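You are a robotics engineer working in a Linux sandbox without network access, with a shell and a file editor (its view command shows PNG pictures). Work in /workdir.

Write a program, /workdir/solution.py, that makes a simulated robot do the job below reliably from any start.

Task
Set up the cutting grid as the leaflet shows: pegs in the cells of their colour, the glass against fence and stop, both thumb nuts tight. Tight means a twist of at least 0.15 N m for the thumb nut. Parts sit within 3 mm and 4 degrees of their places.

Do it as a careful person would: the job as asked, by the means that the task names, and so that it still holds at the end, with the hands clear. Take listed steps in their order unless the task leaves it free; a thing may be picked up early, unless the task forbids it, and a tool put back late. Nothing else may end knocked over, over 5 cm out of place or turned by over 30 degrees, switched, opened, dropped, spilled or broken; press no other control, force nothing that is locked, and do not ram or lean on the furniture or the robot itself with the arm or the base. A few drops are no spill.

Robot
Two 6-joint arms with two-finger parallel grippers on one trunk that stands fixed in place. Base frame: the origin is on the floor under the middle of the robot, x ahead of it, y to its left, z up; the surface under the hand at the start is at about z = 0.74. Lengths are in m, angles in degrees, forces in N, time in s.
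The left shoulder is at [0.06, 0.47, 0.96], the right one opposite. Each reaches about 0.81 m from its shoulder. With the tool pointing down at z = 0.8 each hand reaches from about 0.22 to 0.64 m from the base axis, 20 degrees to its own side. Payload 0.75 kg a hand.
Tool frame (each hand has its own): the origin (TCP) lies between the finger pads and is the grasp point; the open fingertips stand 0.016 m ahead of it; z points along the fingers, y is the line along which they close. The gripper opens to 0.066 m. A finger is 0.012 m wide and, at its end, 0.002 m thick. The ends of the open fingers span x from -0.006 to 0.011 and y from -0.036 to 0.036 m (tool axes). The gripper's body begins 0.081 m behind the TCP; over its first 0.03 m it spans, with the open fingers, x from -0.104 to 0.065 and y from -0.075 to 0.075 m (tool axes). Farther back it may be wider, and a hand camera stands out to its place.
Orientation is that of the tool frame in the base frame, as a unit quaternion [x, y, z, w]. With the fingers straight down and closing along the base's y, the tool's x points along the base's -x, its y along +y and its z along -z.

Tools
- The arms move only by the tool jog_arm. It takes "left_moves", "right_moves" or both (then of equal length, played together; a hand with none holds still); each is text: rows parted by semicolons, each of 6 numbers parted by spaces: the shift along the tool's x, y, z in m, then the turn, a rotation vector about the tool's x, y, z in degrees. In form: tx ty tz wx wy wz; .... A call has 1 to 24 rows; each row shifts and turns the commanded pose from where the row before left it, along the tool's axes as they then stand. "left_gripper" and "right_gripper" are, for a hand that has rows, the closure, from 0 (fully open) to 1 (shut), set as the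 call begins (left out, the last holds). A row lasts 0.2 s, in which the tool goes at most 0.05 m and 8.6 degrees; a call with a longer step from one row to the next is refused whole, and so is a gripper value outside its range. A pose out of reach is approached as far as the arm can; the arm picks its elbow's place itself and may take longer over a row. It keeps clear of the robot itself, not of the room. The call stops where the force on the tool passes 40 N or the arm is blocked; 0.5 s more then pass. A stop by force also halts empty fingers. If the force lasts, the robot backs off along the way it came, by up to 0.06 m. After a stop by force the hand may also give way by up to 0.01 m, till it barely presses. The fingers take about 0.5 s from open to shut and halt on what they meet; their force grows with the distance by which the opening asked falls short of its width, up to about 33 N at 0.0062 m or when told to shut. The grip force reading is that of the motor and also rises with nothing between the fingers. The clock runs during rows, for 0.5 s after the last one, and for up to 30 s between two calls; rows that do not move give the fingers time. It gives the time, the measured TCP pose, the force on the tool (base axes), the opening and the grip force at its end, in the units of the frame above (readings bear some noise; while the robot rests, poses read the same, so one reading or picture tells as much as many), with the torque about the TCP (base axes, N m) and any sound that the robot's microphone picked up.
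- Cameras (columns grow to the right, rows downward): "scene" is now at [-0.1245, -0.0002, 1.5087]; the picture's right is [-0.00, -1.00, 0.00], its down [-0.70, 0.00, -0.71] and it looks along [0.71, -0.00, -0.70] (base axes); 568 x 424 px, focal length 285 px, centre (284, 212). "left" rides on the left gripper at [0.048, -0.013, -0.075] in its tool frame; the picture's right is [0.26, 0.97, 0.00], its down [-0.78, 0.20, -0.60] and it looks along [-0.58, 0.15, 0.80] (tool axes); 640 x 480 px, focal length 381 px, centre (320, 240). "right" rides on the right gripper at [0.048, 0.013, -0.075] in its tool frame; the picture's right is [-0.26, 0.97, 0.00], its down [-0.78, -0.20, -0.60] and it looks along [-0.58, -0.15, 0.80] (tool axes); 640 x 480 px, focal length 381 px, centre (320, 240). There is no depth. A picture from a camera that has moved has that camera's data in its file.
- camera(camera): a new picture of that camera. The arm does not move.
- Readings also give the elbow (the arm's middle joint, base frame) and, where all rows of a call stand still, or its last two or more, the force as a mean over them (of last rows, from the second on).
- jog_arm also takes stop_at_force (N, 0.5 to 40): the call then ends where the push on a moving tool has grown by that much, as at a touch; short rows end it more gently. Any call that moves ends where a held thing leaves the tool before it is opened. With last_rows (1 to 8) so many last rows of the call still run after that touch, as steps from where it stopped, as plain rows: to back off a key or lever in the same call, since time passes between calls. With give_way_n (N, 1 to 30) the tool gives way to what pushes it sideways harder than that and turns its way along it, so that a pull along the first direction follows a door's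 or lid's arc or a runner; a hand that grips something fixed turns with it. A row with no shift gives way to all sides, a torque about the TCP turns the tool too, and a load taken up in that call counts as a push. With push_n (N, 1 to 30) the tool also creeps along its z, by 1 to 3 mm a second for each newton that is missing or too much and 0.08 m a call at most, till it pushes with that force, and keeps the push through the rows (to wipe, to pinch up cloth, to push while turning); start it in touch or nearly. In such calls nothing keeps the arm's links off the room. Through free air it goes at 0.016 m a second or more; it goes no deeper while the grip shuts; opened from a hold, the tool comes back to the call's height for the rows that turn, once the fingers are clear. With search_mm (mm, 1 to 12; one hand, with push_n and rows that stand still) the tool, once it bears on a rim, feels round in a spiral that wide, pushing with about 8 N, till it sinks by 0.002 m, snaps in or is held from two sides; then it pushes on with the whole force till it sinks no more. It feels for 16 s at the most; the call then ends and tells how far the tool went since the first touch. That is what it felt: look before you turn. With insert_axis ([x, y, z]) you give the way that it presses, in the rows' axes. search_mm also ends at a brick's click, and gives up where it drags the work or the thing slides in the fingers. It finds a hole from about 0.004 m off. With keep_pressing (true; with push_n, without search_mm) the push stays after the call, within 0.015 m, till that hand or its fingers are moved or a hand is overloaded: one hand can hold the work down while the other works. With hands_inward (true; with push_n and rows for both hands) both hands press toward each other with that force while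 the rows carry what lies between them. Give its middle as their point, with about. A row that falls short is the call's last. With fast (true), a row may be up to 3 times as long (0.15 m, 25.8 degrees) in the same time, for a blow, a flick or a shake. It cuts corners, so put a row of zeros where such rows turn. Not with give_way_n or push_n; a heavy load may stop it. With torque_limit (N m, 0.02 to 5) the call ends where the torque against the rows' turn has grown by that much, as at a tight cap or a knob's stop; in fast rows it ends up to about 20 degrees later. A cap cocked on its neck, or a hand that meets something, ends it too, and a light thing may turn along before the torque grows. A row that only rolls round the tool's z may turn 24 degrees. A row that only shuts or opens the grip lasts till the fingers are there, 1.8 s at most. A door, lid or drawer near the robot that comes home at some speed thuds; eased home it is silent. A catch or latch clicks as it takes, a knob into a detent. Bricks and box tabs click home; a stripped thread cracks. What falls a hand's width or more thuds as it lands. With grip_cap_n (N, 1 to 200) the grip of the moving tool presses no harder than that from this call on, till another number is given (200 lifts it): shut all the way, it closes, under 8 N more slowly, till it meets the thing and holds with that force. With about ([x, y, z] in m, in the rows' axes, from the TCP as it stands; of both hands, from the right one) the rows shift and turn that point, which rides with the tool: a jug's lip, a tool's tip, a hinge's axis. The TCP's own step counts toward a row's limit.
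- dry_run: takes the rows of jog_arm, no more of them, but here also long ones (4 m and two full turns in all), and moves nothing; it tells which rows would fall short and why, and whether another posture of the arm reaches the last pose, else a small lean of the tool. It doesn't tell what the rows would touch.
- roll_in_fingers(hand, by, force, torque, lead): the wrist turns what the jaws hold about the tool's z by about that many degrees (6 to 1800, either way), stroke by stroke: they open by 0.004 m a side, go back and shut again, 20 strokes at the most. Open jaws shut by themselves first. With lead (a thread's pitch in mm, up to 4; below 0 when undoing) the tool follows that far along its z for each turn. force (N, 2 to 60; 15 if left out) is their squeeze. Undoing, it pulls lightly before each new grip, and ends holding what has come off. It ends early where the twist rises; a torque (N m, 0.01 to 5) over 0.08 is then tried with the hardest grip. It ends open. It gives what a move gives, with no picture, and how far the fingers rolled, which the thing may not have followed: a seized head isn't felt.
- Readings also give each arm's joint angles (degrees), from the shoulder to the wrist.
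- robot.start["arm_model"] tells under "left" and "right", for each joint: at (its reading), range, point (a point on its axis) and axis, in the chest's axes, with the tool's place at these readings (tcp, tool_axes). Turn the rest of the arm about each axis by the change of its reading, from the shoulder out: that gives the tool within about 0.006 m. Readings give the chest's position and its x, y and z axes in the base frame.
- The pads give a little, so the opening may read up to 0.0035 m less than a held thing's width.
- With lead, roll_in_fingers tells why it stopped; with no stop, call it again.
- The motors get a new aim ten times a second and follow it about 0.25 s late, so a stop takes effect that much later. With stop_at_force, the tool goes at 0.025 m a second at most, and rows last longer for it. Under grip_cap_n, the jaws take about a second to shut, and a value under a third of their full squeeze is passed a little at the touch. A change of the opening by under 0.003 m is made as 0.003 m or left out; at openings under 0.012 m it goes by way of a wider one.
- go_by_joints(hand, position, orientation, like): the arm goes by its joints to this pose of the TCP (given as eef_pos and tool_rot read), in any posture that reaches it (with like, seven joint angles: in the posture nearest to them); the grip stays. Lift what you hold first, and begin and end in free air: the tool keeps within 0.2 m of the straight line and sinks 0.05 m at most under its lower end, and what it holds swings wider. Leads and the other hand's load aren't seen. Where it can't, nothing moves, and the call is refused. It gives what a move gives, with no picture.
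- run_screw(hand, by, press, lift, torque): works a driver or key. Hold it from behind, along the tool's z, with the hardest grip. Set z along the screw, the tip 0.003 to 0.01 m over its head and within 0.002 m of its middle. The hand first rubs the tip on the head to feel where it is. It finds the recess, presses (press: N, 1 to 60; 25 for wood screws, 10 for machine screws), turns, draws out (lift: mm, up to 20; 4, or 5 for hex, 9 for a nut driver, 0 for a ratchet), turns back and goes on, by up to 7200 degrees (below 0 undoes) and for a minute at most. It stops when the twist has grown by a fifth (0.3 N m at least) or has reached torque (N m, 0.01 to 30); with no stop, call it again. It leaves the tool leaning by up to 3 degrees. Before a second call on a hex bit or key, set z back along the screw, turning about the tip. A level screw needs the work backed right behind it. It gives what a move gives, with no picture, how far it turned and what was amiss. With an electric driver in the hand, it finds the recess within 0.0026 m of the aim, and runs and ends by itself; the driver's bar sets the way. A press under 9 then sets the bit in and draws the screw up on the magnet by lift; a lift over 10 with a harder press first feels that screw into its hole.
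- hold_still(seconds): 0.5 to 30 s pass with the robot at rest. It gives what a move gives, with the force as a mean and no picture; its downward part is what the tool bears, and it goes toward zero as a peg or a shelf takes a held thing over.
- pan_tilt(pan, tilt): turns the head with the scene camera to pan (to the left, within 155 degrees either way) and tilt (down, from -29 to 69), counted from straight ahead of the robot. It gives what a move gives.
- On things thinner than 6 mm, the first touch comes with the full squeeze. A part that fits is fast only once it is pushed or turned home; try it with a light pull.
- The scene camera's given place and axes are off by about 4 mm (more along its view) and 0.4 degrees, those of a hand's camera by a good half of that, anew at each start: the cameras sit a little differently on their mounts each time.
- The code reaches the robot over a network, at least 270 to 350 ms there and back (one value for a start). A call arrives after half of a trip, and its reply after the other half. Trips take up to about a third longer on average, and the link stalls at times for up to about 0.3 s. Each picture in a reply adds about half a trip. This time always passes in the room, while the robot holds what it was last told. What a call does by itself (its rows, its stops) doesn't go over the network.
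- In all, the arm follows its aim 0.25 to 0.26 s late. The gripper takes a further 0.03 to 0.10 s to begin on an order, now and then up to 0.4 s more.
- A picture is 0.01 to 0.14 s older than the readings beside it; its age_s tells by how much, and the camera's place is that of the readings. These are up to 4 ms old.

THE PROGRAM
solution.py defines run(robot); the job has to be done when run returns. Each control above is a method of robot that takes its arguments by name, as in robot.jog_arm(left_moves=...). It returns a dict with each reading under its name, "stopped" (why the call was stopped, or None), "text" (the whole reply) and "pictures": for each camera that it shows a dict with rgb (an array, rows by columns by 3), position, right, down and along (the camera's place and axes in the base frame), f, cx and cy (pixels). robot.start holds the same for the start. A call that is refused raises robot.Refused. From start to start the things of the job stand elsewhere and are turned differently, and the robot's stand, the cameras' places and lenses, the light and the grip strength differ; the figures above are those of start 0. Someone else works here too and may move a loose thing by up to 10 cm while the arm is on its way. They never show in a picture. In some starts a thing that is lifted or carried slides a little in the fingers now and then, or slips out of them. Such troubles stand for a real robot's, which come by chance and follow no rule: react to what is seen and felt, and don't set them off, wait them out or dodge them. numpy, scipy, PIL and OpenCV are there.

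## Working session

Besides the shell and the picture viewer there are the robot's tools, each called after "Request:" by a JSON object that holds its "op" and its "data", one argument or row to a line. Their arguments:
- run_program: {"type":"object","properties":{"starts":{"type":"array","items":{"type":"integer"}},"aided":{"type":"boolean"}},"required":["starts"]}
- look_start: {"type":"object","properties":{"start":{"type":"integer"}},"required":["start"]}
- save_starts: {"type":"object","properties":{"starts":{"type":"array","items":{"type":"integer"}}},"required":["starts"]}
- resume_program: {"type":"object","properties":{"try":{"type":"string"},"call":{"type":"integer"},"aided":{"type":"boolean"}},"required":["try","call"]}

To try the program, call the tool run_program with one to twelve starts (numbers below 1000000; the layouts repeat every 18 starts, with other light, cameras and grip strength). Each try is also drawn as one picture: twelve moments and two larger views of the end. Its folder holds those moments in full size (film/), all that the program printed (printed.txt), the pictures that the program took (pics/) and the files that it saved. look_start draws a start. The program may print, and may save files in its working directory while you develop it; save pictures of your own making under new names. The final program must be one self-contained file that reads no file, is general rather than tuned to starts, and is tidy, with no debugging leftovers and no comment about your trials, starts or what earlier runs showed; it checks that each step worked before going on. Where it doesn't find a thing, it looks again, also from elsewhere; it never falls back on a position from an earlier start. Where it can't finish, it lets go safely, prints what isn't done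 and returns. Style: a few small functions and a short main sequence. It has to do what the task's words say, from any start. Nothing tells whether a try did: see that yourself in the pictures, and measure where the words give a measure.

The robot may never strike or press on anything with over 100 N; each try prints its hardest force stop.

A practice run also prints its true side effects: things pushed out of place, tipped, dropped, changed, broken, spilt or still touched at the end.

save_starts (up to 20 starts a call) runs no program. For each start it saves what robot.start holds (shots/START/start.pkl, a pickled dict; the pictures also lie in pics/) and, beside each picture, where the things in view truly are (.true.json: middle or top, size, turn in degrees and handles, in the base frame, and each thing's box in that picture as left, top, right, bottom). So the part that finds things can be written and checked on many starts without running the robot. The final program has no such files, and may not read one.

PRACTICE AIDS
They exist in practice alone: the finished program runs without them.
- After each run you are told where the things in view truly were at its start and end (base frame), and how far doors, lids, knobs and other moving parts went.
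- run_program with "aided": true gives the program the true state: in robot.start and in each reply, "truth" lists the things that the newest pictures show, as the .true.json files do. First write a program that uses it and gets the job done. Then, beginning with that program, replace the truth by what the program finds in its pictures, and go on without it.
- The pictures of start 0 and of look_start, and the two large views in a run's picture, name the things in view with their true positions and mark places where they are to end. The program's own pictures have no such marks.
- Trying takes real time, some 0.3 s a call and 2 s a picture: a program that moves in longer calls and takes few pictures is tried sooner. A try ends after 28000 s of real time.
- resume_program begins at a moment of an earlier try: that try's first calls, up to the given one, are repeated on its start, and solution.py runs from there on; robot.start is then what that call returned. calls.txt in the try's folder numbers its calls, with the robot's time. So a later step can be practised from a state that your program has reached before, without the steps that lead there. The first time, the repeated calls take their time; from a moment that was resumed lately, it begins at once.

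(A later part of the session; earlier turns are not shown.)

```bash
cd /workdir/dev; cat src/c_view.py src/d_grid.py src/e_parts.py
```

```text
# ---------------------------------------------------------------- pictures

PALETTE = {"table": (-0.27, -0.18), "grey": (0, 0), "wood": (0.28, -0.36), "red": (0.9, -0.09),
           "yellow": (0.15, -0.9), "blue": (-0.37, 0.54), "teal": (-1.0, 0)}   # log R/G and log B/G
FINGER = np.r_[corners((-6, 0, 16), (11, 6, 16)), corners((-15, 0, -70), (25, 36, -36))] * MM


def camera_pose(picture):
    axes = np.c_[picture["right"], picture["down"], picture["along"]]
    return frame(picture["position"], Rotation.from_matrix(axes).as_matrix())


def white_level(picture):
    """Log colour that a grey as bright as the green table has in this camera."""
    level = np.log(cv2.GaussianBlur(np.float32(picture["rgb"]), (0, 0), 1) + 8).reshape(-1, 3)
    green = (level[:, 1] - level[:, [0, 2]].max(1) > 0.08) & (level[:, 1] > 4)
    return np.median(level[green], 0) - np.insert(PALETTE["table"], 1, 0)


class View:
    """A picture with the pose of its camera and a mask of what the fingers hide."""

    def __init__(self, picture, camera, white, tool=None, width=0):
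        self.rgb = cv2.GaussianBlur(np.float32(picture["rgb"]), (0, 0), 0.7 if tool is not None else 0.4)
        self.focal, self.centre = picture["f"], np.array([picture["cx"], picture["cy"]]) - 0.5
        self.camera, self.tool = camera, tool
        level = np.float32(np.log(self.rgb + 8) - white)
        self.light, tint = level.mean(2), level[..., ::2] - level[..., 1:2]
        self.unlike = {name: norm(tint - np.float32(value)) for name, value in PALETTE.items()}
        self.hidden = np.zeros(self.light.shape, np.uint8)
        if tool is not None:
            fingers = [place(tool, (FINGER + [0, width / 2, 0]) * [1, side, 1]) for side in (1, -1)]
            near = cv2.dilate(self.cover(fingers), np.ones((25, 25)))
            dull = self.like("grey") + self.like("table") + self.like("wood") > 0.5
            dark = cv2.morphologyEx(np.uint8(dull & (self.light < -0.4)), cv2.MORPH_CLOSE, np.ones((3, 3)))
            self.hidden = cv2.dilate(cv2.morphologyEx(dark, cv2.MORPH_OPEN, np.ones((7, 7))) & near, np.ones((7, 7)))

    def like(self, colour):
        """Map from 0 to 1 of how surely each pixel has this colour."""
        if colour in ("black", "steel"):
            return self.like("grey") * np.clip(0.5 + (self.light + 0.25) * (5 if colour == "steel" else -5), 0, 1)
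        rival = np.min([far for name, far in self.unlike.items() if name != colour], 0)
        return np.clip(0.5 + 4 * (rival - self.unlike[colour]), 0, 1)

    def pixels(self, points):
        local = place(inverse(self.camera), points)
        return self.focal * local[..., :2] / np.maximum(local[..., 2:], 0.002) + self.centre

    def ground(self, uv, height):
        """Points at this height that these pixels show."""
        rays = np.c_[(uv - self.centre) / self.focal, np.ones(len(uv))] @ self.camera[:3, :3].T
        return self.camera[:3, 3] + rays * (height - self.camera[2, 3]) / np.minimum(rays[:, 2:], -1e-3)

    def cover(self, solids):
        """Mask of the pixels that these convex solids cover."""
        mask = np.zeros(self.light.shape, np.uint8)
        for points in solids:
            cv2.fillConvexPoly(mask, cv2.convexHull(np.int32(self.pixels(points) * 16)), 1, shift=4)
        return mask

    def sample(self, image, points):
        return pick(image, self.pixels(points))

    def clear(self, uv):
        inside = (uv > 3).all(-1) & (uv < np.array(self.hidden.shape[::-1]) - 4).all(-1)
        return inside & (pick(self.hidden, uv, 0) == 0)

    def sees(self, points):
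        return self.clear(self.pixels(points))

    def rates(self, pose, points, directions):
        """Picture normals of edges of a model, and their pixel shift per nudge of its pose."""
        local = place(inverse(self.camera) @ pose, points)
        rotation = (inverse(self.camera) @ pose)[:3, :3]
        plane = np.cross(local, directions @ rotation.T)
        plane /= np.maximum(norm(plane[:, :2]), 1e-9)[:, None]
        pull = self.focal / local[:, 2:] * plane @ rotation
        return plane[:, :2], np.c_[pull, np.cross(points, pull)]


def pick(image, uv, order=1):
    if image.ndim == 3:
        return np.stack([pick(image[..., k], uv, order) for k in range(image.shape[2])], -1)
    return map_coordinates(image, [uv[..., 1], uv[..., 0]], order=order, mode="nearest")


def peak(response, offsets):
    """Place and height of the maximum in each row, between the samples."""
    k = np.clip(response.argmax(1), 1, len(offsets) - 2)
    left, top, right = (response[np.arange(len(k)), k + d] for d in (-1, 0, 1))
    between = np.clip((left - right) / np.minimum(2 * (left - 2 * top + right), -1e-9), -1, 1)
    return offsets[k] + between * (offsets[1] - offsets[0]), top * (top >= np.maximum(left, right))


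def robust_step(rates, shifts, weights, scale, stiffness, home):
    """Nudge that explains most of the pixel shifts, held by springs toward the nudge home."""
    step = np.zeros(6)
    for width in (1, 1, 0.6, 0.4, 0.4):
        w = weights / (1 + ((shifts - rates @ step) / np.maximum(scale * width, 0.5))**2)**2
        step = np.linalg.solve(rates.T @ (rates * w[:, None]) + np.diag(stiffness),
                               rates.T @ (w * shifts) + stiffness * home)
    return step


# ---------------------------------------------------------------- the grid

PITCH, WALL, COLUMNS, ROWS = 0.018, 0.002, 16, 12
DECK = TABLE + 0.016                                     # the grid's frame lies on its top
GRID_HALF = np.array([COLUMNS, ROWS]) * PITCH / 2 + WALL / 2
MARKED = {"red": [(1, 3), (5, 3)], "yellow": [(1, 5), (1, 6)], "blue": [(7, 1), (8, 1), (7, 10), (8, 10)]}


def cell(i, j):
    return np.stack(np.broadcast_arrays((i - (COLUMNS - 1) / 2) * PITCH, (j - (ROWS - 1) / 2) * PITCH, 0.0), -1)


def wall_points():
    """Points on the middle of the walls' tops, with the direction of their wall."""
    rows = [(*cell(i + a, j + b), *direction)
            for along in (-0.22, 0, 0.22)
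            for a, b, direction in ((-0.5, along, (0, 1, 0)), (along, -0.5, (1, 0, 0)))
            for i in range(COLUMNS + direction[1]) for j in range(ROWS + direction[0])]
    return np.array(rows)[:, :3], np.array(rows)[:, 3:]


WALLS, WALL_WAYS = wall_points()


def snap_to_walls(view, pose, chosen, reach, guess, stiffness):
    """One fitting step of the chosen wall points to bright bands in the picture."""
    points, ways = WALLS[chosen], WALL_WAYS[chosen]
    across = np.cross(ways, UP)
    rates = view.rates(pose, points, ways)[1]
    scale = np.sum(rates[:, :3] * across, 1)
    offsets, blur = np.linspace(-reach, reach, 25), np.maximum(0.4 * MM, 1 / np.abs(scale))[:, None]

    def level(shift):
        return view.sample(view.light, place(pose, points[:, None] + across[:, None] * (offsets + shift)[..., None]))

    rise, fall = (np.maximum(level(s * (WALL / 2 - blur)) - level(s * (WALL / 2 + blur)), 0) for s in (-1, 1))
    shifts, strength = peak(np.sqrt(rise * fall), offsets)
    step = robust_step(rates, shifts * scale, strength > 0.12, np.abs(scale) * reach / 2,
                       stiffness, gap(inverse(pose) @ guess, np.eye(4)))
    return pose @ nudge(step), (strength > 0.12) & (np.abs(shifts * scale - rates @ step) < 0.8)


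def match_cells(view, pose, clear):
    """Shift the lattice by whole cells so that its outline and colours fit; also the misfit."""
    margin = 3
    i, j = np.mgrid[-margin:COLUMNS + margin, -margin:ROWS + margin]
    points = place(pose, cell(i, j))
    seen = clear(points)
    found = {colour: view.sample(view.like(colour), points) > 0.4 for colour in (*MARKED, "table")}

    def misfit(shift, doubt):
        a, b = i - shift[0], j - shift[1]
        within = (a >= 0) & (a < COLUMNS) & (b >= 0) & (b < ROWS)
        wrong = sum(4 * ((a == m) & (b == n) & ~found[colour]) for colour in MARKED for m, n in MARKED[colour])
        return np.sum(seen * (wrong + np.where(found["table"], within, doubt * ~within))) + doubt * norm(shift)

    shift = min(itertools.product(range(-margin, margin + 1), repeat=2), key=lambda s: misfit(s, 0.3))
    return pose @ flat(shift[0] * PITCH, shift[1] * PITCH, 0), misfit(shift, 0)


def fit_grid(view, guess, solids=(), near=False):
    """The grid's pose from the lattice that these solids leave in sight; None if it doesn't fit."""
    covered = cv2.dilate(view.cover(solids), np.ones((9, 9)))

    def clear(points):
        return view.sees(points) & (pick(covered, view.pixels(points), 0) == 0)

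    seen = clear(place(guess, WALLS))
    if seen.sum() < 40:
        return None
    uv = view.pixels(place(guess, WALLS[seen]))
    seed = WALLS[seen][norm(uv - np.median(uv, 0)).argmin()]
    distance = norm(WALLS - seed)
    patch = WALLS[seen & (distance < 0.05)]
    span = np.arange(-9, 9, 1.5) * MM
    tried = [guess @ flat(*seed + [x, y, 0], turn * DEG) @ frame(-seed)
             for x in span for y in span for turn in ((-2, 0, 2) if near else (-6, -3, 0, 3, 6))]
    pose = tried[view.sample(view.light, np.array([place(t, patch) for t in tried])).mean(1).argmax()]
    springs = np.array([1e4, 1e4, 1e6, 4e4, 4e4, 4e3] if near else [1e4] * 3 + [4e3] * 3)
    for radius, reach in ((45, 4), (60, 4), (80, 4), (110, 4), (150, 4), (400, 3), (400, 2)):
        chosen = clear(place(pose, WALLS)) & (distance < radius * MM)
        pose, good = snap_to_walls(view, pose, chosen, reach * MM, guess, springs)
    pose, misfit = match_cells(view, pose, clear)
    for reach in (2, 1.2, 1):
        pose, good = snap_to_walls(view, pose, clear(place(pose, WALLS)), reach * MM, pose, springs / 100)
    log('   grid fit', good.sum(), len(good), 'misfit', round(misfit, 1), (gap(pose, guess) / ([MM] * 3 + [DEG] * 3)).round(1))  #DEV
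    return pose if good.sum() > 30 and good.mean() > 0.6 and misfit < 7 else None


# ---------------------------------------------------------------- the parts

def box(length, width, low, high, x=0):
    return np.array([(1, 1), (-1, 1), (-1, -1), (1, -1)]) * [length / 2, width / 2] + [x, 0], low, high


def disc(diameter, low, high, x=0):
    angles = (np.arange(12) + 0.5) * 30 * DEG
    return np.c_[np.cos(angles), np.sin(angles)] * diameter / 2 + [x, 0], low, high


class Shape:
    """Upright prisms in mm, the origin under their middle: their edges, and what else they hide."""

    def __init__(self, colour, prisms, holes=(), extras=(), rounding=0.8):
        self.colour, self.rounding = colour, rounding * MM
        self.solids = [np.array([(*p, z) for p in ring for z in (low, high)]) * MM
                       for ring, low, high in (*prisms, *extras)]
        self.size = np.ptp(np.concatenate(self.solids), axis=0)
        rows = []
        for k, (ring, low, high) in enumerate([*prisms, *((ring[::-1], low, high) for ring, low, high in holes)]):
            ring = np.c_[ring, np.zeros(len(ring))]
            sides = np.cross(np.roll(ring, -1, 0) - ring, UP)
            sides /= norm(sides)[:, None]
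            for a, b, side, before in zip(ring, np.roll(ring, -1, 0), sides, np.roll(sides, 1, 0)):
                for p, q, other in ((a + high * UP, b + high * UP, UP), (a + low * UP, b + low * UP, -UP),
                                    (a + low * UP, a + high * UP, before)):
                    count = int(norm(q - p) / 1.5 + 0.5)
                    rows += [(*(p + (q - p) * (n + 0.5) / count) * MM, *side, *other, high - low < 1, k >= len(prisms))
                             for n in range(count)]
        rows = np.array(rows)
        self.points, self.faces = rows[:, :3], rows[:, 3:9].reshape(-1, 2, 3)
        self.flat, self.hole = rows[:, 9] > 0, rows[:, 10] > 0

    def edges(self, view, pose):
        """The outline: model points, their pixels, normals pointing off the part, and rates.

        Edges of faces that are seen nearly edge-on are left out: such faces mirror the room.
        """
        sight = place(inverse(pose), view.camera[:3, 3]) - self.points
        facing = np.einsum("nkd,nd->nk", self.faces, sight) / norm(sight)[:, None]
        normals, rates = view.rates(pose, self.points, np.cross(self.faces[:, 0], self.faces[:, 1]))
        outward = np.sign(np.sum(rates[:, :3] * self.faces[np.arange(len(facing)), facing.argmin(1)], 1))[:, None]
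        normals, rates, uv = normals * outward, rates * outward, view.pixels(place(pose, self.points))
        covered = pick(view.cover([place(pose, solid) for solid in self.solids]), uv + 2.5 * normals, 0) > 0
        rim = (facing.max(1) > GRAZING) & ((facing.min(1) < 0) | self.flat) & (self.hole | ~covered)
        keep = rim & (sight @ pose[:3, :3].T @ view.camera[:3, 2] < -0.02)
        inset = self.rounding * (np.abs(facing).sum(1) / np.maximum(norm(facing), 1e-6) - 1) * norm(rates[:, :3])
        return self.points[keep], (uv - normals * inset[:, None])[keep], normals[keep], rates[keep]


GRAZING = 0.25
PEG = 15.2
SHAPES = {
    "stop": Shape("yellow", [box(40, 18, 10, 26), box(PEG, PEG, 1, 10, -9), box(PEG, PEG, 1, 10, 9)]),
    "fence": Shape("red", [box(100, 18, 10, 24), box(PEG, PEG, 1, 10, -36), box(PEG, PEG, 1, 10, 36)]),
    "foot": Shape("blue", [box(40, 22, 10, 22), box(PEG, PEG, 1, 10, -9), box(PEG, PEG, 1, 10, 9)], extras=[disc(6, 22, 35)]),
    "glass": Shape("teal", [box(170, 50, 0, 3)], rounding=0),
    "bar": Shape("steel", [box(194, 24, 13.9, 14)], holes=[disc(7, 13.9, 14, -81), disc(7, 13.9, 14, 81)], rounding=0),
    "nut": Shape("black", [disc(28, 4, 16)], holes=[disc(6.5, 15.9, 16)]),
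}


def search(view, shape, poses, shifts, margin=2 * MM):
    """Of these poses, each with these shifts, the one whose outline best parts colour from ground."""
    like = view.like(shape.colour)
    best, found = -1, poses[0]
    for pose in poses:
        points, _, normals, rates = shape.edges(view, pose)
        chosen = slice(None, None, max(len(points) // 60, 1))
        uv = view.pixels(place(pose, points[chosen]) + shifts[:, None])
        across = normals[chosen] * np.maximum(margin * norm(rates[chosen, :3]), 1)[:, None]
        seen = view.clear(uv)
        contrast = pick(like, uv - across) - pick(like, uv + across)
        scores = np.sum(contrast * seen, 1) / np.maximum(seen.sum(1), 0.5 * len(across) + 1)
        if scores.max() > best:
            best, found = scores.max(), shifted(pose, shifts[scores.argmax()])
    return found, best


def find_edges(view, colour, uv, normals, reach):
    """For each pixel: how far along its normal the colour ends, and whether it does so there."""
    like, offsets, ahead = view.like(colour), np.arange(-reach, reach + 0.1, 0.5), normals[:, None]
    uv = uv[:, None] + ahead * offsets[:, None]
    inner, outer = pick(view.rgb, uv - ahead), pick(view.rgb, uv + ahead)
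    strength = (norm(inner - outer) / (norm(inner + outer) + 60) * pick(like, uv - 3 * ahead)
                * (1 - 0.8 * pick(like, uv + 3 * ahead)))
    shifts, strength = peak(strength, offsets)
    return shifts, strength > 0.012


def refine(view, shape, guess, slack):
    """Fit the outline, each freedom held within about its slack; also the share that fits."""
    pose = guess
    for reach in (10, 10, 7, 5, 3, 3, 2, 2):
        _, uv, normals, rates = shape.edges(view, pose)
        shifts, found = find_edges(view, shape.colour, uv, normals, reach)
        found &= view.clear(uv + normals * shifts[:, None])
        step = robust_step(rates, shifts, found, reach / 1.5, 100 / np.square(slack), gap(inverse(pose) @ guess, np.eye(4)))
        pose = pose @ nudge(step)
    seen = view.clear(uv)
    return pose, np.sum(seen & found & (np.abs(shifts - rates @ step) < 1.2)) / max(seen.sum(), 25)
```

```bash
cd /workdir/dev; cat src/f_cal.py src/g_hand.py
```

```text
# ---------------------------------------------------------------- calibration

def solve_calibration(arms, shots, grid):
    """Joint offsets, camera mounts and grid pose that explain the shots; also the worst miss."""
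    spread = np.r_[np.tile(np.r_[[3 * DEG] * 6, 2 * MM, 2 * MM, 4 * MM, [0.3 * DEG] * 3], 2), 0.02, 0.02, 0.1]

    def misses(x):
        values = x * spread
        for arm, own in zip(arms, values[:24].reshape(2, 12)):
            arm.offsets, arm.mount = own[:6], nudge(own[6:])
        pose = grid @ flat(*values[24:26], 0, values[26])
        errors = [gap(pose @ seen @ inverse(arm.lens @ arm.mount), arm.forward(q + arm.offsets))
                  for arm, q, seen in shots]
        return np.array(errors) / ([0.5 * MM] * 3 + [0.1 * DEG] * 3), pose

    best = least_squares(lambda x: np.r_[misses(x)[0].ravel(), x], np.zeros(27), method="lm").x
    errors, pose = misses(best)
    return pose, np.abs(errors).max()


def viewpoint(arm, target, turn, pitch, height):
    """A reachable tool pose at that height whose camera looks at the target, or near it."""
    rotation = pointing(arm.bearing(target) + turn, pitch)
    lens = frame(rotation=rotation) @ arm.lens
    depth = (target[2] - height - lens[2, 3]) / lens[2, 2]
    pose = frame(target - depth * lens[:3, 2] - lens[:3, 3], rotation)
    back = (arm.shoulder - pose[:3, 3]) * [1, 1, 0]
    for _ in range(30):
        if arm.joints(pose)[2] > 35 * DEG:
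            break
        pose = shifted(pose, 0.01 * back / norm(back))
    return pose


def park_pose(arm):
    return frame((0.27, arm.sign * 0.56, 1.0), pointing(0))


def calibrate(arms, grid):
    """Look at the grid from many postures with each arm."""
    shots = []
    for arm in arms:
        for turn, pitch, height in ((0, 0, 0.95), (-35, -15, 0.93), (-70, 0, 0.88), (-30, 20, 0.86), (0, 0, 0.85),
                                    (0, 25, 0.86), (35, 15, 0.86), (70, -5, 0.88), (20, -20, 0.88)):
            arm.go(viewpoint(arm, grid[:3, 3], arm.sign * turn * DEG, pitch * DEG, height), within=1)
            view = arm.look()
            pose = fit_grid(view, grid)
            if pose is not None:
                shots.append((arm, arm.q, inverse(pose) @ view.camera))
                grid, worst = solve_calibration(arms, shots, grid)
                log('  cal', arm.side, round(worst, 1), (arm.offsets / DEG).round(2), (gap(arm.mount, np.eye(4)) / ([MM] * 3 + [DEG] * 3)).round(2), grid[:2, 3].round(4), round(yaw_of(grid) / DEG, 2))  #DEV
        arm.go(park_pose(arm), within=1)
    import pickle; pickle.dump(([(a.side, q, s) for a, q, s in shots], grid), open('shots.pkl', 'wb'))  #DEV
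    return grid


# ---------------------------------------------------------------- handling parts

TRAVEL = TABLE + 0.10                                    # TCP height between places
TIPS = {"stop": 13.5 * MM, "fence": 13 * MM, "foot": 12.5 * MM, "glass": 0.3 * MM, "bar": 5 * MM, "nut": 5.5 * MM}
UNITS = np.array([MM] * 3 + [DEG] * 3)


def lattice(radius, step):
    span = np.arange(-radius, radius + step / 2, step)
    return np.array([(x, y, 0) for x in span for y in span])


def locate(view, kind, guess, radius, turn):
    """Pose of a part that stands upright at the height of the guess and near it."""
    poses = [guess @ flat(0, 0, 0, a * turn) for a in np.linspace(-1, 1, 7)]
    pose, contrast = search(view, SHAPES[kind], poses, lattice(radius, radius / 10))
    pose, share = refine(view, SHAPES[kind], pose, np.array([30, 30, 0.05, 0.05, 0.05, 30]) * UNITS)
    log('  locate', kind, round(contrast, 2), round(share, 2), gap(pose, guess) / UNITS); draw(view, [(SHAPES[kind], pose)], 'loc_' + kind)  #DEV
    if contrast < 0.3 or share < 0.4:
        raise Trouble(f"the {kind} is not where it was seen")
    return pose


class Held:
    """A part that the fingers have just closed on: they centre it and turn it square."""

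    def __init__(self, arm, kind, pose):
        self.arm, self.kind, self.shape, self.width = arm, kind, SHAPES[kind], arm.width
        view = arm.look()
        hold = inverse(view.tool) @ pose
        side = hold[:3, np.abs(hold[1, :2]).argmax()]
        square = np.cross(side * np.sign(side[1]), [0, 1, 0]) * (kind != "nut")
        self.hold = frame((hold[0, 3], 0, hold[2, 3]), nudge(np.r_[0, 0, 0, square])[:3, :3] @ hold[:3, :3])
        self.origin, self.end = view.tool, self.far_end(view)
        log('  gripped', kind, self.width, gap(self.hold, hold) / UNITS, 'end', self.end); draw(view, [(self.shape, self.pose)], 'grip_' + kind)  #DEV

    @property
    def pose(self):
        return self.arm.pose @ self.hold

    def far_end(self, view):
        """Pixels by which the end that points away from the camera lies beyond its expected place."""
        _, uv, normals, rates = self.shape.edges(view, view.tool @ self.hold)
        shifts, found = find_edges(view, self.shape.colour, uv, normals, 20)
        found &= normals[:, 1] > 0.75
        return np.median(shifts[found]) if found.sum() > 2 else np.nan

    def look(self):
        """A new picture, after checking in it that the part has not slid."""
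        view = self.arm.look()
        slide = self.far_end(view) - self.end
        log('  in hand', self.kind, self.arm.width, round(slide, 2))  #DEV
        if abs(self.arm.width - self.width) > 0.003 or abs(slide) > 4:
            draw(view, [(self.shape, self.pose)], 'slid_' + self.kind)  #DEV
            raise Trouble(f"the {self.kind} has slipped in the fingers")
        return view

    def tool_for(self, pose, height=0.0):
        return shifted(pose, height * UP) @ inverse(self.hold)


def grasp_pose(kind, turn, pitch=0.0, along=0.0, roll=0.0):
    """Tool pose in the part's frame, with the fingertips at their height."""
    lift = max(HEEL * np.sin(pitch), TOE * np.sin(pitch))
    return flat(along, 0, TIPS[kind] + lift) @ frame(rotation=pointing(turn, pitch) @ spin(0, roll)) @ frame((0, 0, -TIP))


def span_of(kind, grasp):
    """Width of the part between the fingers."""
    return SHAPES[kind].size[0 if kind != "nut" and abs(grasp[0, 1]) > 0.7 else 1]


def rise(arm):
    """Up to travel height."""
    if arm.pose[2, 3] < TRAVEL - 0.01:
        arm.move(shifted(arm.pose, (TRAVEL - arm.pose[2, 3]) * UP), step=0.02)


def lower(arm, pose, heights):
    """Settle on a pose from above, in ever finer steps."""
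    for height in heights:
        if height > 0.004:
            arm.move(shifted(pose, height * UP), step=0.008)
        else:
            arm.trim(shifted(pose, height * UP))


def sink(arm, depth):
    """Command the tool straight down."""
    aim = arm.joints(shifted(arm.forward(arm.aim), -depth * UP))
    arm.jog(arm.line(arm.aim, aim, 0.002) + [aim] * 2)


def press(arm, level, force):
    """Sink in small steps until the TCP is at that level or the tool reads that force."""
    for _ in range(12):
        left = arm.pose[2, 3] - level
        if left < 0.3 * MM or arm.force[2] > force:
            return
        sink(arm, min(left + 0.5 * MM, 3 * MM))
        log('   press', round((arm.pose[2, 3] - level) / MM, 1), arm.force)  #DEV


def pick_up(arm, kind, pose, grasp):
    """Measure the part from ever closer, grip it and lift it."""
    width = span_of(kind, grasp)
    rise(arm)
    arm.grip(OPEN)
    arm.go(viewpoint(arm, pose[:3, 3], 0, 0, TABLE + 0.14), within=1)
    pose = locate(arm.look(), kind, pose, 0.024, 15 * DEG)
    arm.go(shifted(pose @ grasp, 0.045 * UP), within=0.003)
    pose = locate(arm.look(), kind, pose, 0.005, 2 * DEG)
    arm.grip(min(width + 0.018, 0.059))
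    lower(arm, pose @ grasp, (0.02, 0.007, 0.002, 0))
    if kind == "glass":
        press(arm, (pose @ grasp)[2, 3] - 0.002, arm.force[2] + 1.5)
    log('  at grasp', gap(arm.pose, pose @ grasp) / UNITS, arm.force)  #DEV
    arm.grip(0, rows=6)
    if abs(arm.width - width + 0.001) > 0.003:
        raise Trouble(f"the fingers did not get the {kind}")
    held = Held(arm, kind, pose)
    arm.move(shifted(arm.pose, 0.03 * UP), step=0.01)
    held.look()
    return held


def let_go(arm, width):
    """Open the fingers a little and lift them off."""
    arm.grip(min(width + 0.012, OPEN), rows=5)
    rise(arm)
    arm.grip(OPEN)
```

```bash
cd /workdir/dev; cat src/h_drag.py src/i_fit.py; cat x2.py dbg.py devtools.py lay.py show.py lg; cat ../solution.py
```

```text
# ---------------------------------------------------------------- sliding the grid

def measure_grid(bench, arm, target):
    """Look at a point of the grid from above and update the grid's pose."""
    rise(arm)
    arm.go(viewpoint(arm, place(bench.grid, target), 0, 0, TABLE + 0.14), within=1)
    view = arm.look()
    grid = fit_grid(view, bench.grid, bench.solids())
    draw(view, [], 'grid', grid)  #DEV
    if grid is None:
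        raise Trouble("the grid is not where it was seen")
    bench.grid = grid
    return view


def wall_grasp(i, j, turn):
    """Tool pose in the grid's frame, leaning so that a corner of each finger dips in beside this cell."""
    return flat(*cell(i, j), turn) @ frame((-0.003, 0, -0.0045), pointing(0, 25 * DEG)) @ frame((-HEEL, 0, -TIP))


def slide_grid(bench, arm, grasp, shift):
    """Take the grid by two of its walls and slide it over the table."""
    measure_grid(bench, arm, grasp[:3, 3] * [1, 1, 0])
    arm.grip(0.034)
    arm.go(shifted(bench.grid @ grasp, 0.035 * UP))
    grid = fit_grid(arm.look(), bench.grid, bench.solids(), near=True)
    if grid is None:
        raise Trouble("the grid is not where it was seen")
    lower(arm, grid @ grasp, (0.02, 0.009))
    log('  over cell', gap(arm.pose, grid @ grasp) / UNITS, arm.force)  #DEV
    press(arm, (grid @ grasp)[2, 3], arm.force[2] + 4)
    log('  in cell', gap(arm.pose, grid @ grasp) / UNITS, arm.force)  #DEV
    if gap(arm.pose, grid @ grasp)[2] > 0.002:
        raise Trouble("the fingers did not get into the grid")
    arm.grip(0, rows=6)
    log('  walls', arm.width, gap(arm.pose, grid @ grasp) / UNITS, arm.force); draw(arm.look(), [], 'walls', grid)  #DEV
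    if abs(arm.width - PITCH - WALL) > 0.004:
        raise Trouble("the fingers did not get the grid")
    before = arm.pose
    arm.move(shifted(before, shift), step=0.008)
    log('  slid', arm.width, gap(arm.pose, shifted(before, shift)) / UNITS, arm.force)  #DEV
    moved = arm.pose @ inverse(before) @ grid
    bench.grid = flat(*moved[:2, 3], DECK, yaw_of(moved))
    let_go(arm, 0.018)
    measure_grid(bench, arm, np.zeros(3))

# ---------------------------------------------------------------- fitting parts

PLACES = [("stop", flat(-0.117, 0, -0.01, 90 * DEG)), ("fence", flat(-0.081, -0.045, -0.01)),
          ("foot", flat(0, 0.081, -0.01)), ("foot", flat(0, -0.081, -0.01)),
          ("glass", flat(-0.023, -0.011, 0)), ("bar", flat(0, 0, 0.004, 90 * DEG)),
          ("nut", flat(0, 0.081, 0.018)), ("nut", flat(0, -0.081, 0.018))]
ENTRY = {"stop": 0.01, "fence": 0.01, "foot": 0.01, "glass": 0.0, "bar": 0.013, "nut": 0.007}


def watch(bench, held, target, near=True, tag=''):
    """Measure part and grid in one picture; the part's pose relative to its target."""
    view = held.look()
    grid = fit_grid(view, bench.grid, bench.solids() + [place(held.pose, s) for s in held.shape.solids], near)
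    if grid is not None:
        bench.grid = grid
    elif not near:
        raise Trouble("the grid is not where it was seen")
    miss = gap(inverse(bench.grid @ target) @ held.pose, np.eye(4))
    log(' ', tag, 'miss', miss / UNITS, held.arm.force); draw(view, [(held.shape, held.pose), (held.shape, bench.grid @ target, (255, 255, 0))], tag + '_' + held.kind, grid)  #DEV
    return miss


def steer(bench, held, target):
    """Bring the part to just above its target."""
    arm = held.arm
    rise(arm)
    arm.go(held.tool_for(bench.grid @ target, 0.035))
    watch(bench, held, target, near=False, tag='wide')
    lower(arm, held.tool_for(bench.grid @ target), (0.018, 0.007))
    watch(bench, held, target, tag='hover')
    lower(arm, held.tool_for(bench.grid @ target), (0.004, 0.003))
    for _ in range(3):
        miss = watch(bench, held, target, tag='low')
        if norm(miss[:2]) + abs(miss[5]) * held.shape.size[0] / 2 < 0.6 * MM:
            break
        arm.trim(held.tool_for(bench.grid @ target, 0.002))


def insert(bench, held, target):
    """Lower pegs or holes into their mates, circling as long as they bear on the rim."""
    arm = held.arm
    steer(bench, held, target @ flat(0, 0, ENTRY[held.kind]))
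    level, force = held.tool_for(bench.grid @ target)[2, 3], min(max(arm.force[2], 2), 5) + 3.5
    for radius in np.array([1, 2, 3, 4, 5, 6]) * MM:
        press(arm, level - 0.002, force)
        if arm.pose[2, 3] < level + 0.002:
            watch(bench, held, target, tag='pushed')  #DEV
            return
        arm.circle(radius - MM, radius + MM, radius / 0.25)
        log('   circled', gap(inverse(bench.grid @ target) @ held.pose, np.eye(4)) / UNITS, arm.force)  #DEV
    raise Trouble(f"the {held.kind} does not go in")


def lay_glass(bench, held, target):
    """Set the glass down clear of fence and stop, then slide it against both."""
    arm, clear = held.arm, flat(0.003, 0.003, 0) @ target
    steer(bench, held, clear)
    press(arm, held.tool_for(bench.grid @ target)[2, 3] - 0.001, arm.force[2] + 1.5)
    watch(bench, held, target, tag='down')
    for aim in (flat(0.003, -0.002, 0), flat(-0.002, -0.0015, 0), flat(-0.0015, -0.001, 0)):
        arm.trim(held.tool_for(bench.grid @ aim @ target))
        watch(bench, held, target, tag='slid')

from dbg import *
from devtools import log,draw
class Bench:
    def __init__(s,robot,cal):
        s.robot=robot; s.arms=[Arm(robot,k) for k in('left','right')]; s.seated=[]
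        for a in s.arms: a.go(park_pose(a),within=1); a.reset(park_pose(a))
        s.grid=loadcal(s.arms,cal)
    def solids(s): return [place(s.grid@p,x) for k,p in s.seated for x in SHAPES[k].solids]
    def truth(s):
        for a in s.arms:
            if norm(gap(a.pose,park_pose(a))[:3])>.03: rise(a); a.go(park_pose(a),within=1)
        return [tpose(t) for t in s.robot.camera(camera='scene')['truth'] if t['name'] in NAME]
    def get(s,kind,side=0):
        return max([p for k,p in s.truth() if k==kind and (kind=='glass' or p[2,3]<.742)],key=lambda p:p[1,3]*side)
    def report(s):
        T=s.truth(); g=[p for k,p in T if k=='grid'][0]
        for k,p in T:
            r=inverse(g)@p
            if k!='grid' and (abs(r[:2,3])<GRID_HALF).all(): log('TRUTH',k,r[:3,3]/MM,round(yaw_of(r)/DEG,1))
    def save(s,name):
        r=s.robot; s.robot=None
        for a in s.arms: a.robot=None
        pickle.dump(s,open(name,'wb')); s.robot=r
        for a in s.arms: a.robot=r
        log('SAVED',name,'t',r.hold_still(seconds=.5)['t'])
def load(robot,name):
    s=pickle.load(open(name,'rb')); s.robot=robot
    for a in s.arms: a.robot=robot
    return s
def choose(b,arm,kind,pose,target):
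    if kind=='nut':
        t=30*DEG*np.round((arm.bearing(pose[:3,3])-yaw_of(pose))/(30*DEG))
        return grasp_pose(kind,t),flat(*target[:3,3],arm.bearing((b.grid@target)[:3,3])-yaw_of(b.grid)-t)
    opts=[(grasp_pose(kind,f,0,{'fence':-.014*np.cos(f),'glass':.01*np.cos(t)}.get(kind,0)),target@flat(0,0,0,t)) for f in(0,np.pi) for t in(0,np.pi)]
    G,T=min(opts,key=lambda o:abs(arm.joints(pose@o[0])[5])+abs(arm.joints(b.grid@o[1]@o[0])[5]))
    log('elbows',arm.joints(pose@G)[2]/DEG,arm.joints(b.grid@T@G)[2]/DEG)
    return G,T
def take(b,arm,i,side=0):
    kind,target=PLACES[i]; log('=====',kind)
    for _ in range(3):
        try:
            pose=b.get(kind,side); G,T=choose(b,arm,kind,pose,target); return pick_up(arm,kind,pose,G),T
        except Trouble as e: log('TROUBLE',e); arm.grip(OPEN)
def peg(b,arm,i,side=0):
    held,T=take(b,arm,i,side); insert(b,held,T); let_go(arm,held.width); b.seated.append(PLACES[i])
def regrid(b):
    g=[p for k,p in b.truth() if k=='grid'][0]
    if norm(gap(g,b.grid)[:3])>.015: b.grid=g
def drag(b,arm,cellturn,to):
    b.truth()
    for _ in range(3):
        try: return slide_grid(b,arm,wall_grasp(*cellturn),np.r_[to-b.grid[:2,3],0])
        except Trouble as e: log('TROUBLE',e); rise(arm); arm.grip(OPEN); regrid(b)
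def step(b,arm,i,side=0,fn=None):
    for _ in range(3):
        held,T=take(b,arm,i,side)
        try:
            (fn or insert)(b,held,T); let_go(arm,held.width-.004*(i==4)); b.seated.append(PLACES[i]); return
        except Trouble as e:
            log('TROUBLE',e); rise(arm); arm.go(shifted(held.origin,.03*UP)); lower(arm,held.origin,(.01,.004)); press(arm,held.origin[2,3],arm.force[2]+3); let_go(arm,held.width); regrid(b)
"""dev helpers: keep every view, draw fits"""
import sys,pickle,os; sys.path.insert(0,'/workdir/dev')
import main
from main import *
from PIL import Image
np.set_printoptions(suppress=True,linewidth=200,precision=2)
U=np.array([MM]*3+[DEG]*3)
NAME={'squaring fence':'fence','glass stop':'stop','bar foot':'foot','long teal glass strip':'glass','guide bar':'bar','thumb nut':'nut','waffle cutting grid':'grid','strip rest':'rest','cutting grid leaflet':'leaflet'}
def tpose(t):
    k=NAME[t['name']]
    return k,flat(*t['centre'][:2],t['foot_top_z'][k=='grid'],(t['yaw']+(90 if k in('stop','bar') else 0))*DEG)
N=[0]
def draw(v,items,name=None,grid=None):
    im=np.clip(v.rgb*1.4,0,255).astype(np.uint8); im[v.hidden>0]//=2; im[v.hidden>0,2]+=40
    def dots(uv,c):
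        for p in uv[(np.abs(uv)<2000).all(1)]: cv2.circle(im,tuple(np.int32(p*16)),12,c,-1,cv2.LINE_AA,4)
    if grid is not None: P=place(grid,WALLS); dots(v.pixels(P[v.sees(P)]),(255,0,255))
    for shape,pose,*c in items:
        pts,n,r,rim=shape.edges(v,pose); dots(v.pixels(place(pose,pts)),c[0] if c else (0,255,255))
    if name:
        N[0]+=1; Image.fromarray(im).save('d%03d_%s.jpg'%(N[0],name),quality=90)
    return im
def savecal(arms,grid,path): pickle.dump(([(a.offsets,a.mount,a.play) for a in arms],grid),open(path,'wb'))
def loadcal(arms,path):
    c,grid=pickle.load(open(path,'rb'))
    for a,x in zip(arms,c): a.offsets,a.mount,a.play=x
    return grid
import numpy as np,cv2
from PIL import Image
np.set_printoptions(suppress=True,linewidth=200,precision=2)
N=[0]; ON=[True]
def log(*a):
    if ON[0]: print(*a,file=open('log.txt','a'))
def draw(v,items,name=None,grid=None):
    if not ON[0]: return
    import main
    im=np.clip(v.rgb*1.4,0,255).astype(np.uint8); im[v.hidden>0]//=2; im[v.hidden>0,2]+=40
    def dots(uv,c):
        for p in uv[(np.abs(uv)<2000).all(1)]: cv2.circle(im,tuple(np.int32(p*16)),12,c,-1,cv2.LINE_AA,4)
    if grid is not None: P=main.place(grid,main.WALLS); dots(v.pixels(P[v.sees(P)]),(255,0,255))
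    for shape,pose,*c in items:
        dots(shape.edges(v,pose)[1],c[0] if c else (0,255,255))
    if name:
        N[0]+=1; Image.fromarray(im).save('d%03d_%s.jpg'%(N[0],name),quality=90); log('      [d%03d]'%N[0])
    return im
from common import *
from main import *
NAME={'squaring fence':'fence','glass stop':'stop','bar foot':'foot','long teal glass strip':'glass','guide bar':'bar','thumb nut':'nut','waffle cutting grid':'grid','strip rest':'rest','cutting grid leaflet':'leaflet'}
def tpose(t):
    k=NAME[t['name']]
    return k,flat(*t['centre'][:2],t['foot_top_z'][k=='grid'],(t['yaw']+(90 if k in('stop','bar') else 0))*DEG)
def layout(s): return [tpose(t) for t in truth(s) if t['name'] in NAME]
if __name__=='__main__':
  ims=[]
  for s in range(18):
    out=[]; im=np.full((270,520,3),255,np.uint8); P=lambda X:np.int32(np.c_[260-X[:,1]*400,270-(X[:,0]-.15)*400])
    for sg in(1,-1): cv2.circle(im,tuple(P(np.array([[.06,.47*sg]]))[0]),int(.585*400),(200,200,200))
    for k,p in layout(s):
        sz={'grid':(.29,.218),'rest':(.15,.06),'leaflet':(.42,.193)}.get(k) or SHAPES[k].size[:2]
        c=place(p,np.array([(1,1,0),(-1,1,0),(-1,-1,0),(1,-1,0)])*[sz[0]/2,sz[1]/2,0])
        cv2.polylines(im,[P(c)],True,{'fence':(255,0,0),'stop':(220,160,0),'foot':(0,0,255),'glass':(0,180,180),'nut':(0,0,0)}.get(k,(120,120,120)),1+(k in SHAPES))
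        if k=='grid': cv2.circle(im,tuple(P(place(p,[[-.117,0,0]]))[0]),4,(220,160,0),-1)
        if k in SHAPES:
            d=p[:2,3]-[.06,.47*np.sign(p[1,3])]
            if norm(d)>.575: out.append('%s %.2f/%d'%(k,norm(d),wrap(yaw_of(p)-np.arctan2(d[1],d[0]),np.pi)/DEG))
    cv2.putText(im,str(s),(5,15),0,.6,(0,0,0)); cv2.rectangle(im,(0,0),(519,269),(0,0,0)); ims.append(im); print(s,out)
  sheet(ims,3,'v.png')
import sys,glob; sys.path.insert(0,'/workdir/dev')
from common import *
d=sorted(glob.glob('/workdir/runs/%s_*'%sys.argv[1]))[-1]; sc=float(sys.argv[2]); ims=[]
for a in sys.argv[3:]:
    for f in sorted(glob.glob(d+'/d%03d_*.jpg'%int(a)) if a.isdigit() else glob.glob(d+'/'+a)):
        im=cv2.resize(np.array(Image.open(f).convert('RGB')),None,fx=sc,fy=sc,interpolation=cv2.INTER_AREA); cv2.putText(im,f.split('/')[-1][:-4],(4,im.shape[0]-6),0,.5,(255,255,0)); ims.append(im)
sheet(ims,min(len(ims),max(1,int(1950/ims[0].shape[1]))),'/workdir/dev/v.png')
#!/bin/bash
# lg RUN [start]: print the dev log
grep -v '^      \[d' /workdir/runs/$1_start${2:-*}/log.txt | cut -c1-${W:-180}
import sys; sys.path.insert(0,'/workdir/dev')
from x2 import *
def run(robot):
    b=Bench(robot,'/workdir/dev/cal4.pkl'); L,R=b.arms
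    drag(b,L,(1,2,0),np.array([.34,-.045]))
    step(b,L,0); step(b,L,1); step(b,L,3,1)
    drag(b,R,(13,5,np.pi),np.array([.335,-.07]))
    step(b,R,2,-1); b.report(); b.save('s1.pkl')
    step(b,L,4,0,lay_glass); b.report(); b.save('s2.pkl')
    step(b,R,5); b.report(); b.save('s3.pkl')
```

```bash
cd /workdir/dev; W=170 ./lg 027 | tail -n 110; ls ../runs/027_start4 | tr '\n' ' '
```

```text
  in hand foot 0.0212 1.0
   grid fit 115 119 misfit 0.0 [ 0.1  0.5 -0.2  0.  -0.  -0. ]
  low miss [ 0.44 -0.34  1.28 -0.29 -0.23  0.05] [-2.2 -2.1  2.1]
   press 13.0 [-5.2 -5.1  3.7]
   press 11.3 [ 0.  -0.2  3.4]
   press 10.9 [1.6 2.2 6.8]
   circled [ 1.74 -1.75  7.95 -0.79 -0.59  0.03] [-3.4 -3.8  8.4]
   circled [-0.54  0.4   2.54 -0.21 -0.03  0.11] [-1.5 -0.7  3.4]
   press 2.6 [-7.9 -8.3  4. ]
   press 1.3 [-3.1 -3.5  6.8]
  in hand foot 0.0209 0.47
   grid fit 116 116 misfit 0.0 [-0.2 -0.7 -0.1 -0.   0.  -0. ]
  pushed miss [ 1.23 -0.03 -1.   -0.26 -0.24  0.12] [-3.1 -3.5  6.8]
TRUTH fence [-80.45 -45.84 -10.  ] 180.0
TRUTH stop [-117.03   -1.09  -10.  ] 90.0
TRUTH foot [  0.83 -81.02 -10.  ] -0.0
TRUTH foot [ -0.83  81.02 -10.  ] -179.0
SAVED s1.pkl t 406.2
===== glass
elbows 42.33012628950174 13.201974179999564
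  locate glass 0.91 0.61 [-1.61 -6.27 -0.    0.    0.   -1.56]
  locate glass 1.0 0.99 [-0.4  -0.37 -0.    0.    0.    0.25]
   press -1.5 [-6.6  3.8  3. ]
  at grasp [-1.45  0.69 -3.49  0.21  0.44 -0.01] [-6.6  3.8  3. ]
  gripped glass 0.0493 [ 0.   -1.05  0.    0.24 -0.   -0.07] end 0.8127223700284958
  in hand glass 0.0493 -0.06
  in hand glass 0.0493 -3.72
   grid fit 254 255 misfit 0.0 [-0.3 -1.1  0.1 -0.  -0.1  0. ]
  wide miss [-5.93 -3.16 25.85 -0.49  0.45 -0.08] [-4.8  6.4 -0.1]
  in hand glass 0.0493 -15.01
TROUBLE the glass has slipped in the fingers
   press 2.8 [-4.6  3.1  4.6]
   press -0.1 [-8.8  6.4  4.9]
===== glass
elbows 42.993112643120185 12.247733104675063
  locate glass 0.9 0.58 [-1.1  -5.86 -0.    0.    0.   -1.5 ]
  locate glass 1.0 0.97 [-0.08 -0.26 -0.    0.    0.    0.2 ]
   press 0.3 [-9.9  6.7  2.4]
  at grasp [-1.6   0.18 -1.72  0.6   0.7  -0.09] [-9.9  6.7  2.4]
  gripped glass 0.0493 [ 0.   -1.52  0.    0.62 -0.    0.29] end 0.07242894917726517
  in hand glass 0.0493 -0.17
  in hand glass 0.0493 -0.14
   grid fit 231 232 misfit 0.0 [0.2 0.  0.  0.  0.  0. ]
  wide miss [-2.   -1.57 33.51  0.28 -0.68 -0.09] [ 1.2 -4.8  0.9]
  in hand glass 0.0493 -17.65
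TROUBLE the glass has slipped in the fingers
   press 3.1 [-5.4  3.1  5.6]
   press 0.5 [-4.   2.4  4.7]
   press 0.0 [ 4.4 -2.7  4.9]
===== glass
elbows 42.82342487170331 12.040933355126839
  locate glass 0.99 0.59 [-1.06 -5.95 -0.    0.    0.   -0.84]
  locate glass 1.0 0.97 [-0.29 -0.41 -0.    0.    0.    0.31]
   press 1.0 [-10.9   6.8   3. ]
   press -0.8 [-9.7  5.8  3.9]
  at grasp [-0.62  0.1  -2.78  0.62  0.05  0.29] [-9.7  5.8  3.9]
  gripped glass 0.0493 [ 0.   -0.34  0.   -0.02  0.   -0.28] end -0.5503621771931648
  in hand glass 0.0493 -0.16
  in hand glass 0.0493 -0.16
   grid fit 200 200 misfit 0.0 [-0.2  0.3  0.  -0.  -0.   0. ]
  wide miss [-1.13 -1.86 37.13  0.35 -0.86  0.08] [-7.2 12.4  0.5]
  in hand glass 0.0493 -17.96
TROUBLE the glass has slipped in the fingers
   press 4.8 [-8.8  4.1  4.2]
   press 2.5 [-9.1  3.8  4.7]
   press 0.1 [-6.   2.   7.1]
TRUTH fence [-80.45 -45.84 -10.  ] 180.0
TRUTH stop [-117.03   -1.09  -10.  ] 90.0
TRUTH foot [  0.83 -81.02 -10.  ] -0.0
TRUTH foot [ -0.83  81.02 -10.  ] -179.0
SAVED s2.pkl t 633.7
===== bar
elbows 71.33879685872392 67.00335296196043
  locate bar 0.86 0.99 [-10.83  -7.81   0.     0.    -0.    -1.39]
  locate bar 1.0 1.0 [ 0.08 -1.62  0.   -0.   -0.   -0.2 ]
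  at grasp [-1.79  0.82 -2.09  0.33  0.53 -0.18] [-5.5 -0.2  3.2]
  gripped bar 0.0238 [ 0.   -1.56  0.    0.43 -0.    0.26] end 1.7229410409927368
  in hand bar 0.0238 -0.1
  in hand bar 0.0238 -0.32
   grid fit 188 202 misfit 0.0 [-0.4  0.7 -0.3  0.1 -0.1  0. ]
  wide miss [ 0.14  0.27 32.26  0.33 -0.14 -0.15] [ -7.7 -13.4  -1. ]
  in hand bar 0.0238 -0.34
   grid fit 159 198 misfit 0.0 [-0.3  0.  -0.  -0.   0.  -0.1]
  hover miss [ 0.84  0.64  7.94  0.12 -0.2   0.28] [2.5 3.4 3.2]
  in hand bar 0.0238 -0.32
   grid fit 160 196 misfit 0.0 [ 0.3 -0.1 -0.1  0.   0.   0. ]
  low miss [ 0.33  0.77  1.7  -0.18  0.14 -0.07] [-2.  -1.7  2.1]
  in hand bar 0.0238 -0.34
   grid fit 162 196 misfit 0.0 [ 0.1  0.   0.  -0.   0.   0. ]
  low miss [ 0.34  0.87  1.39 -0.15  0.13 -0.1 ] [-3.9 -4.5  0.8]
  in hand bar 0.0238 -0.34
   grid fit 157 192 misfit 0.0 [-0.2 -0.3  0.3 -0.  -0.  -0. ]
  low miss [ 0.41 -0.2   0.39 -0.4   0.07 -0.09] [-0.6 -1.3  2.5]
   press 14.3 [-0.9 -1.4  3.7]
   press 13.6 [-3.  -3.   6.2]
   circled [-1.19 -0.1   8.47 -0.52  0.31 -0.06] [-3.  -5.8  2. ]
   press 8.4 [-1.7 -1.9  2.6]
   press 4.9 [-1.3 -3.3  2.9]
   press 2.3 [-0.6 -2.1  3.1]
   press 0.8 [-2.8 -5.3  5. ]
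   press 0.7 [-2.3 -3.   8.7]
  in hand bar 0.0238 -2.93
   grid fit 141 172 misfit 0.0 [ 0.1  0.3 -0.3 -0.   0.  -0. ]
  pushed miss [-1.18 -0.36 -1.17 -0.43  0.29 -0.13] [-2.3 -3.   8.7]
TRUTH fence [-80.45 -45.84 -10.  ] 180.0
TRUTH stop [-117.03   -1.09  -10.  ] 90.0
TRUTH foot [  0.83 -81.02 -10.  ] 1.0
TRUTH foot [ -0.83  81.02 -10.  ] -179.0
TRUTH bar [ 0.03 -1.    4.  ] -89.0
SAVED s3.pkl t 710.6
calls.txt d001_grid.jpg d002_walls.jpg d003_grid.jpg d004_loc_stop.jpg d005_loc_stop.jpg d006_grip_stop.jpg d007_wide_stop.jpg d008_hover_stop.jpg d009_low_stop.jpg d010_low_stop.jpg d011_low_stop.jpg d012_pushed_stop.jpg d013_loc_fence.jpg d014_loc_fence.jpg d015_grip_fence.jpg d016_wide_fence.jpg d017_hover_fence.jpg d018_low_fence.jpg d019_low_fence.jpg d020_low_fence.jpg d021_pushed_fence.jpg d022_loc_foot.jpg d023_loc_foot.jpg d024_grip_foot.jpg d025_wide_foot.jpg d026_hover_foot.jpg d027_low_foot.jpg d028_pushed_foot.jpg d029_grid.jpg d030_walls.jpg d031_grid.jpg d032_loc_foot.jpg d033_loc_foot.jpg d034_grip_foot.jpg d035_wide_foot.jpg d036_hover_foot.jpg d037_low_foot.jpg d038_low_foot.jpg d039_pushed_foot.jpg d040_loc_glass.jpg d041_loc_glass.jpg d042_grip_glass.jpg d043_wide_glass.jpg d044_slid_glass.jpg d045_loc_glass.jpg d046_loc_glass.jpg d047_grip_glass.jpg d048_wide_glass.jpg d049_slid_glass.jpg d050_loc_glass.jpg d051_loc_glass.jpg d052_grip_glass.jpg d053_wide_glass.jpg d054_slid_glass.jpg d055_loc_bar.jpg d056_loc_bar.jpg d057_grip_bar.jpg d058_wide_bar.jpg d059_hover_bar.jpg d060_low_bar.jpg d061_low_bar.jpg d062_low_bar.jpg d063_pushed_bar.jpg film film.png jog.txt log.txt pics printed.txt s1.pkl s2.pkl s3.pkl solution.py 
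```

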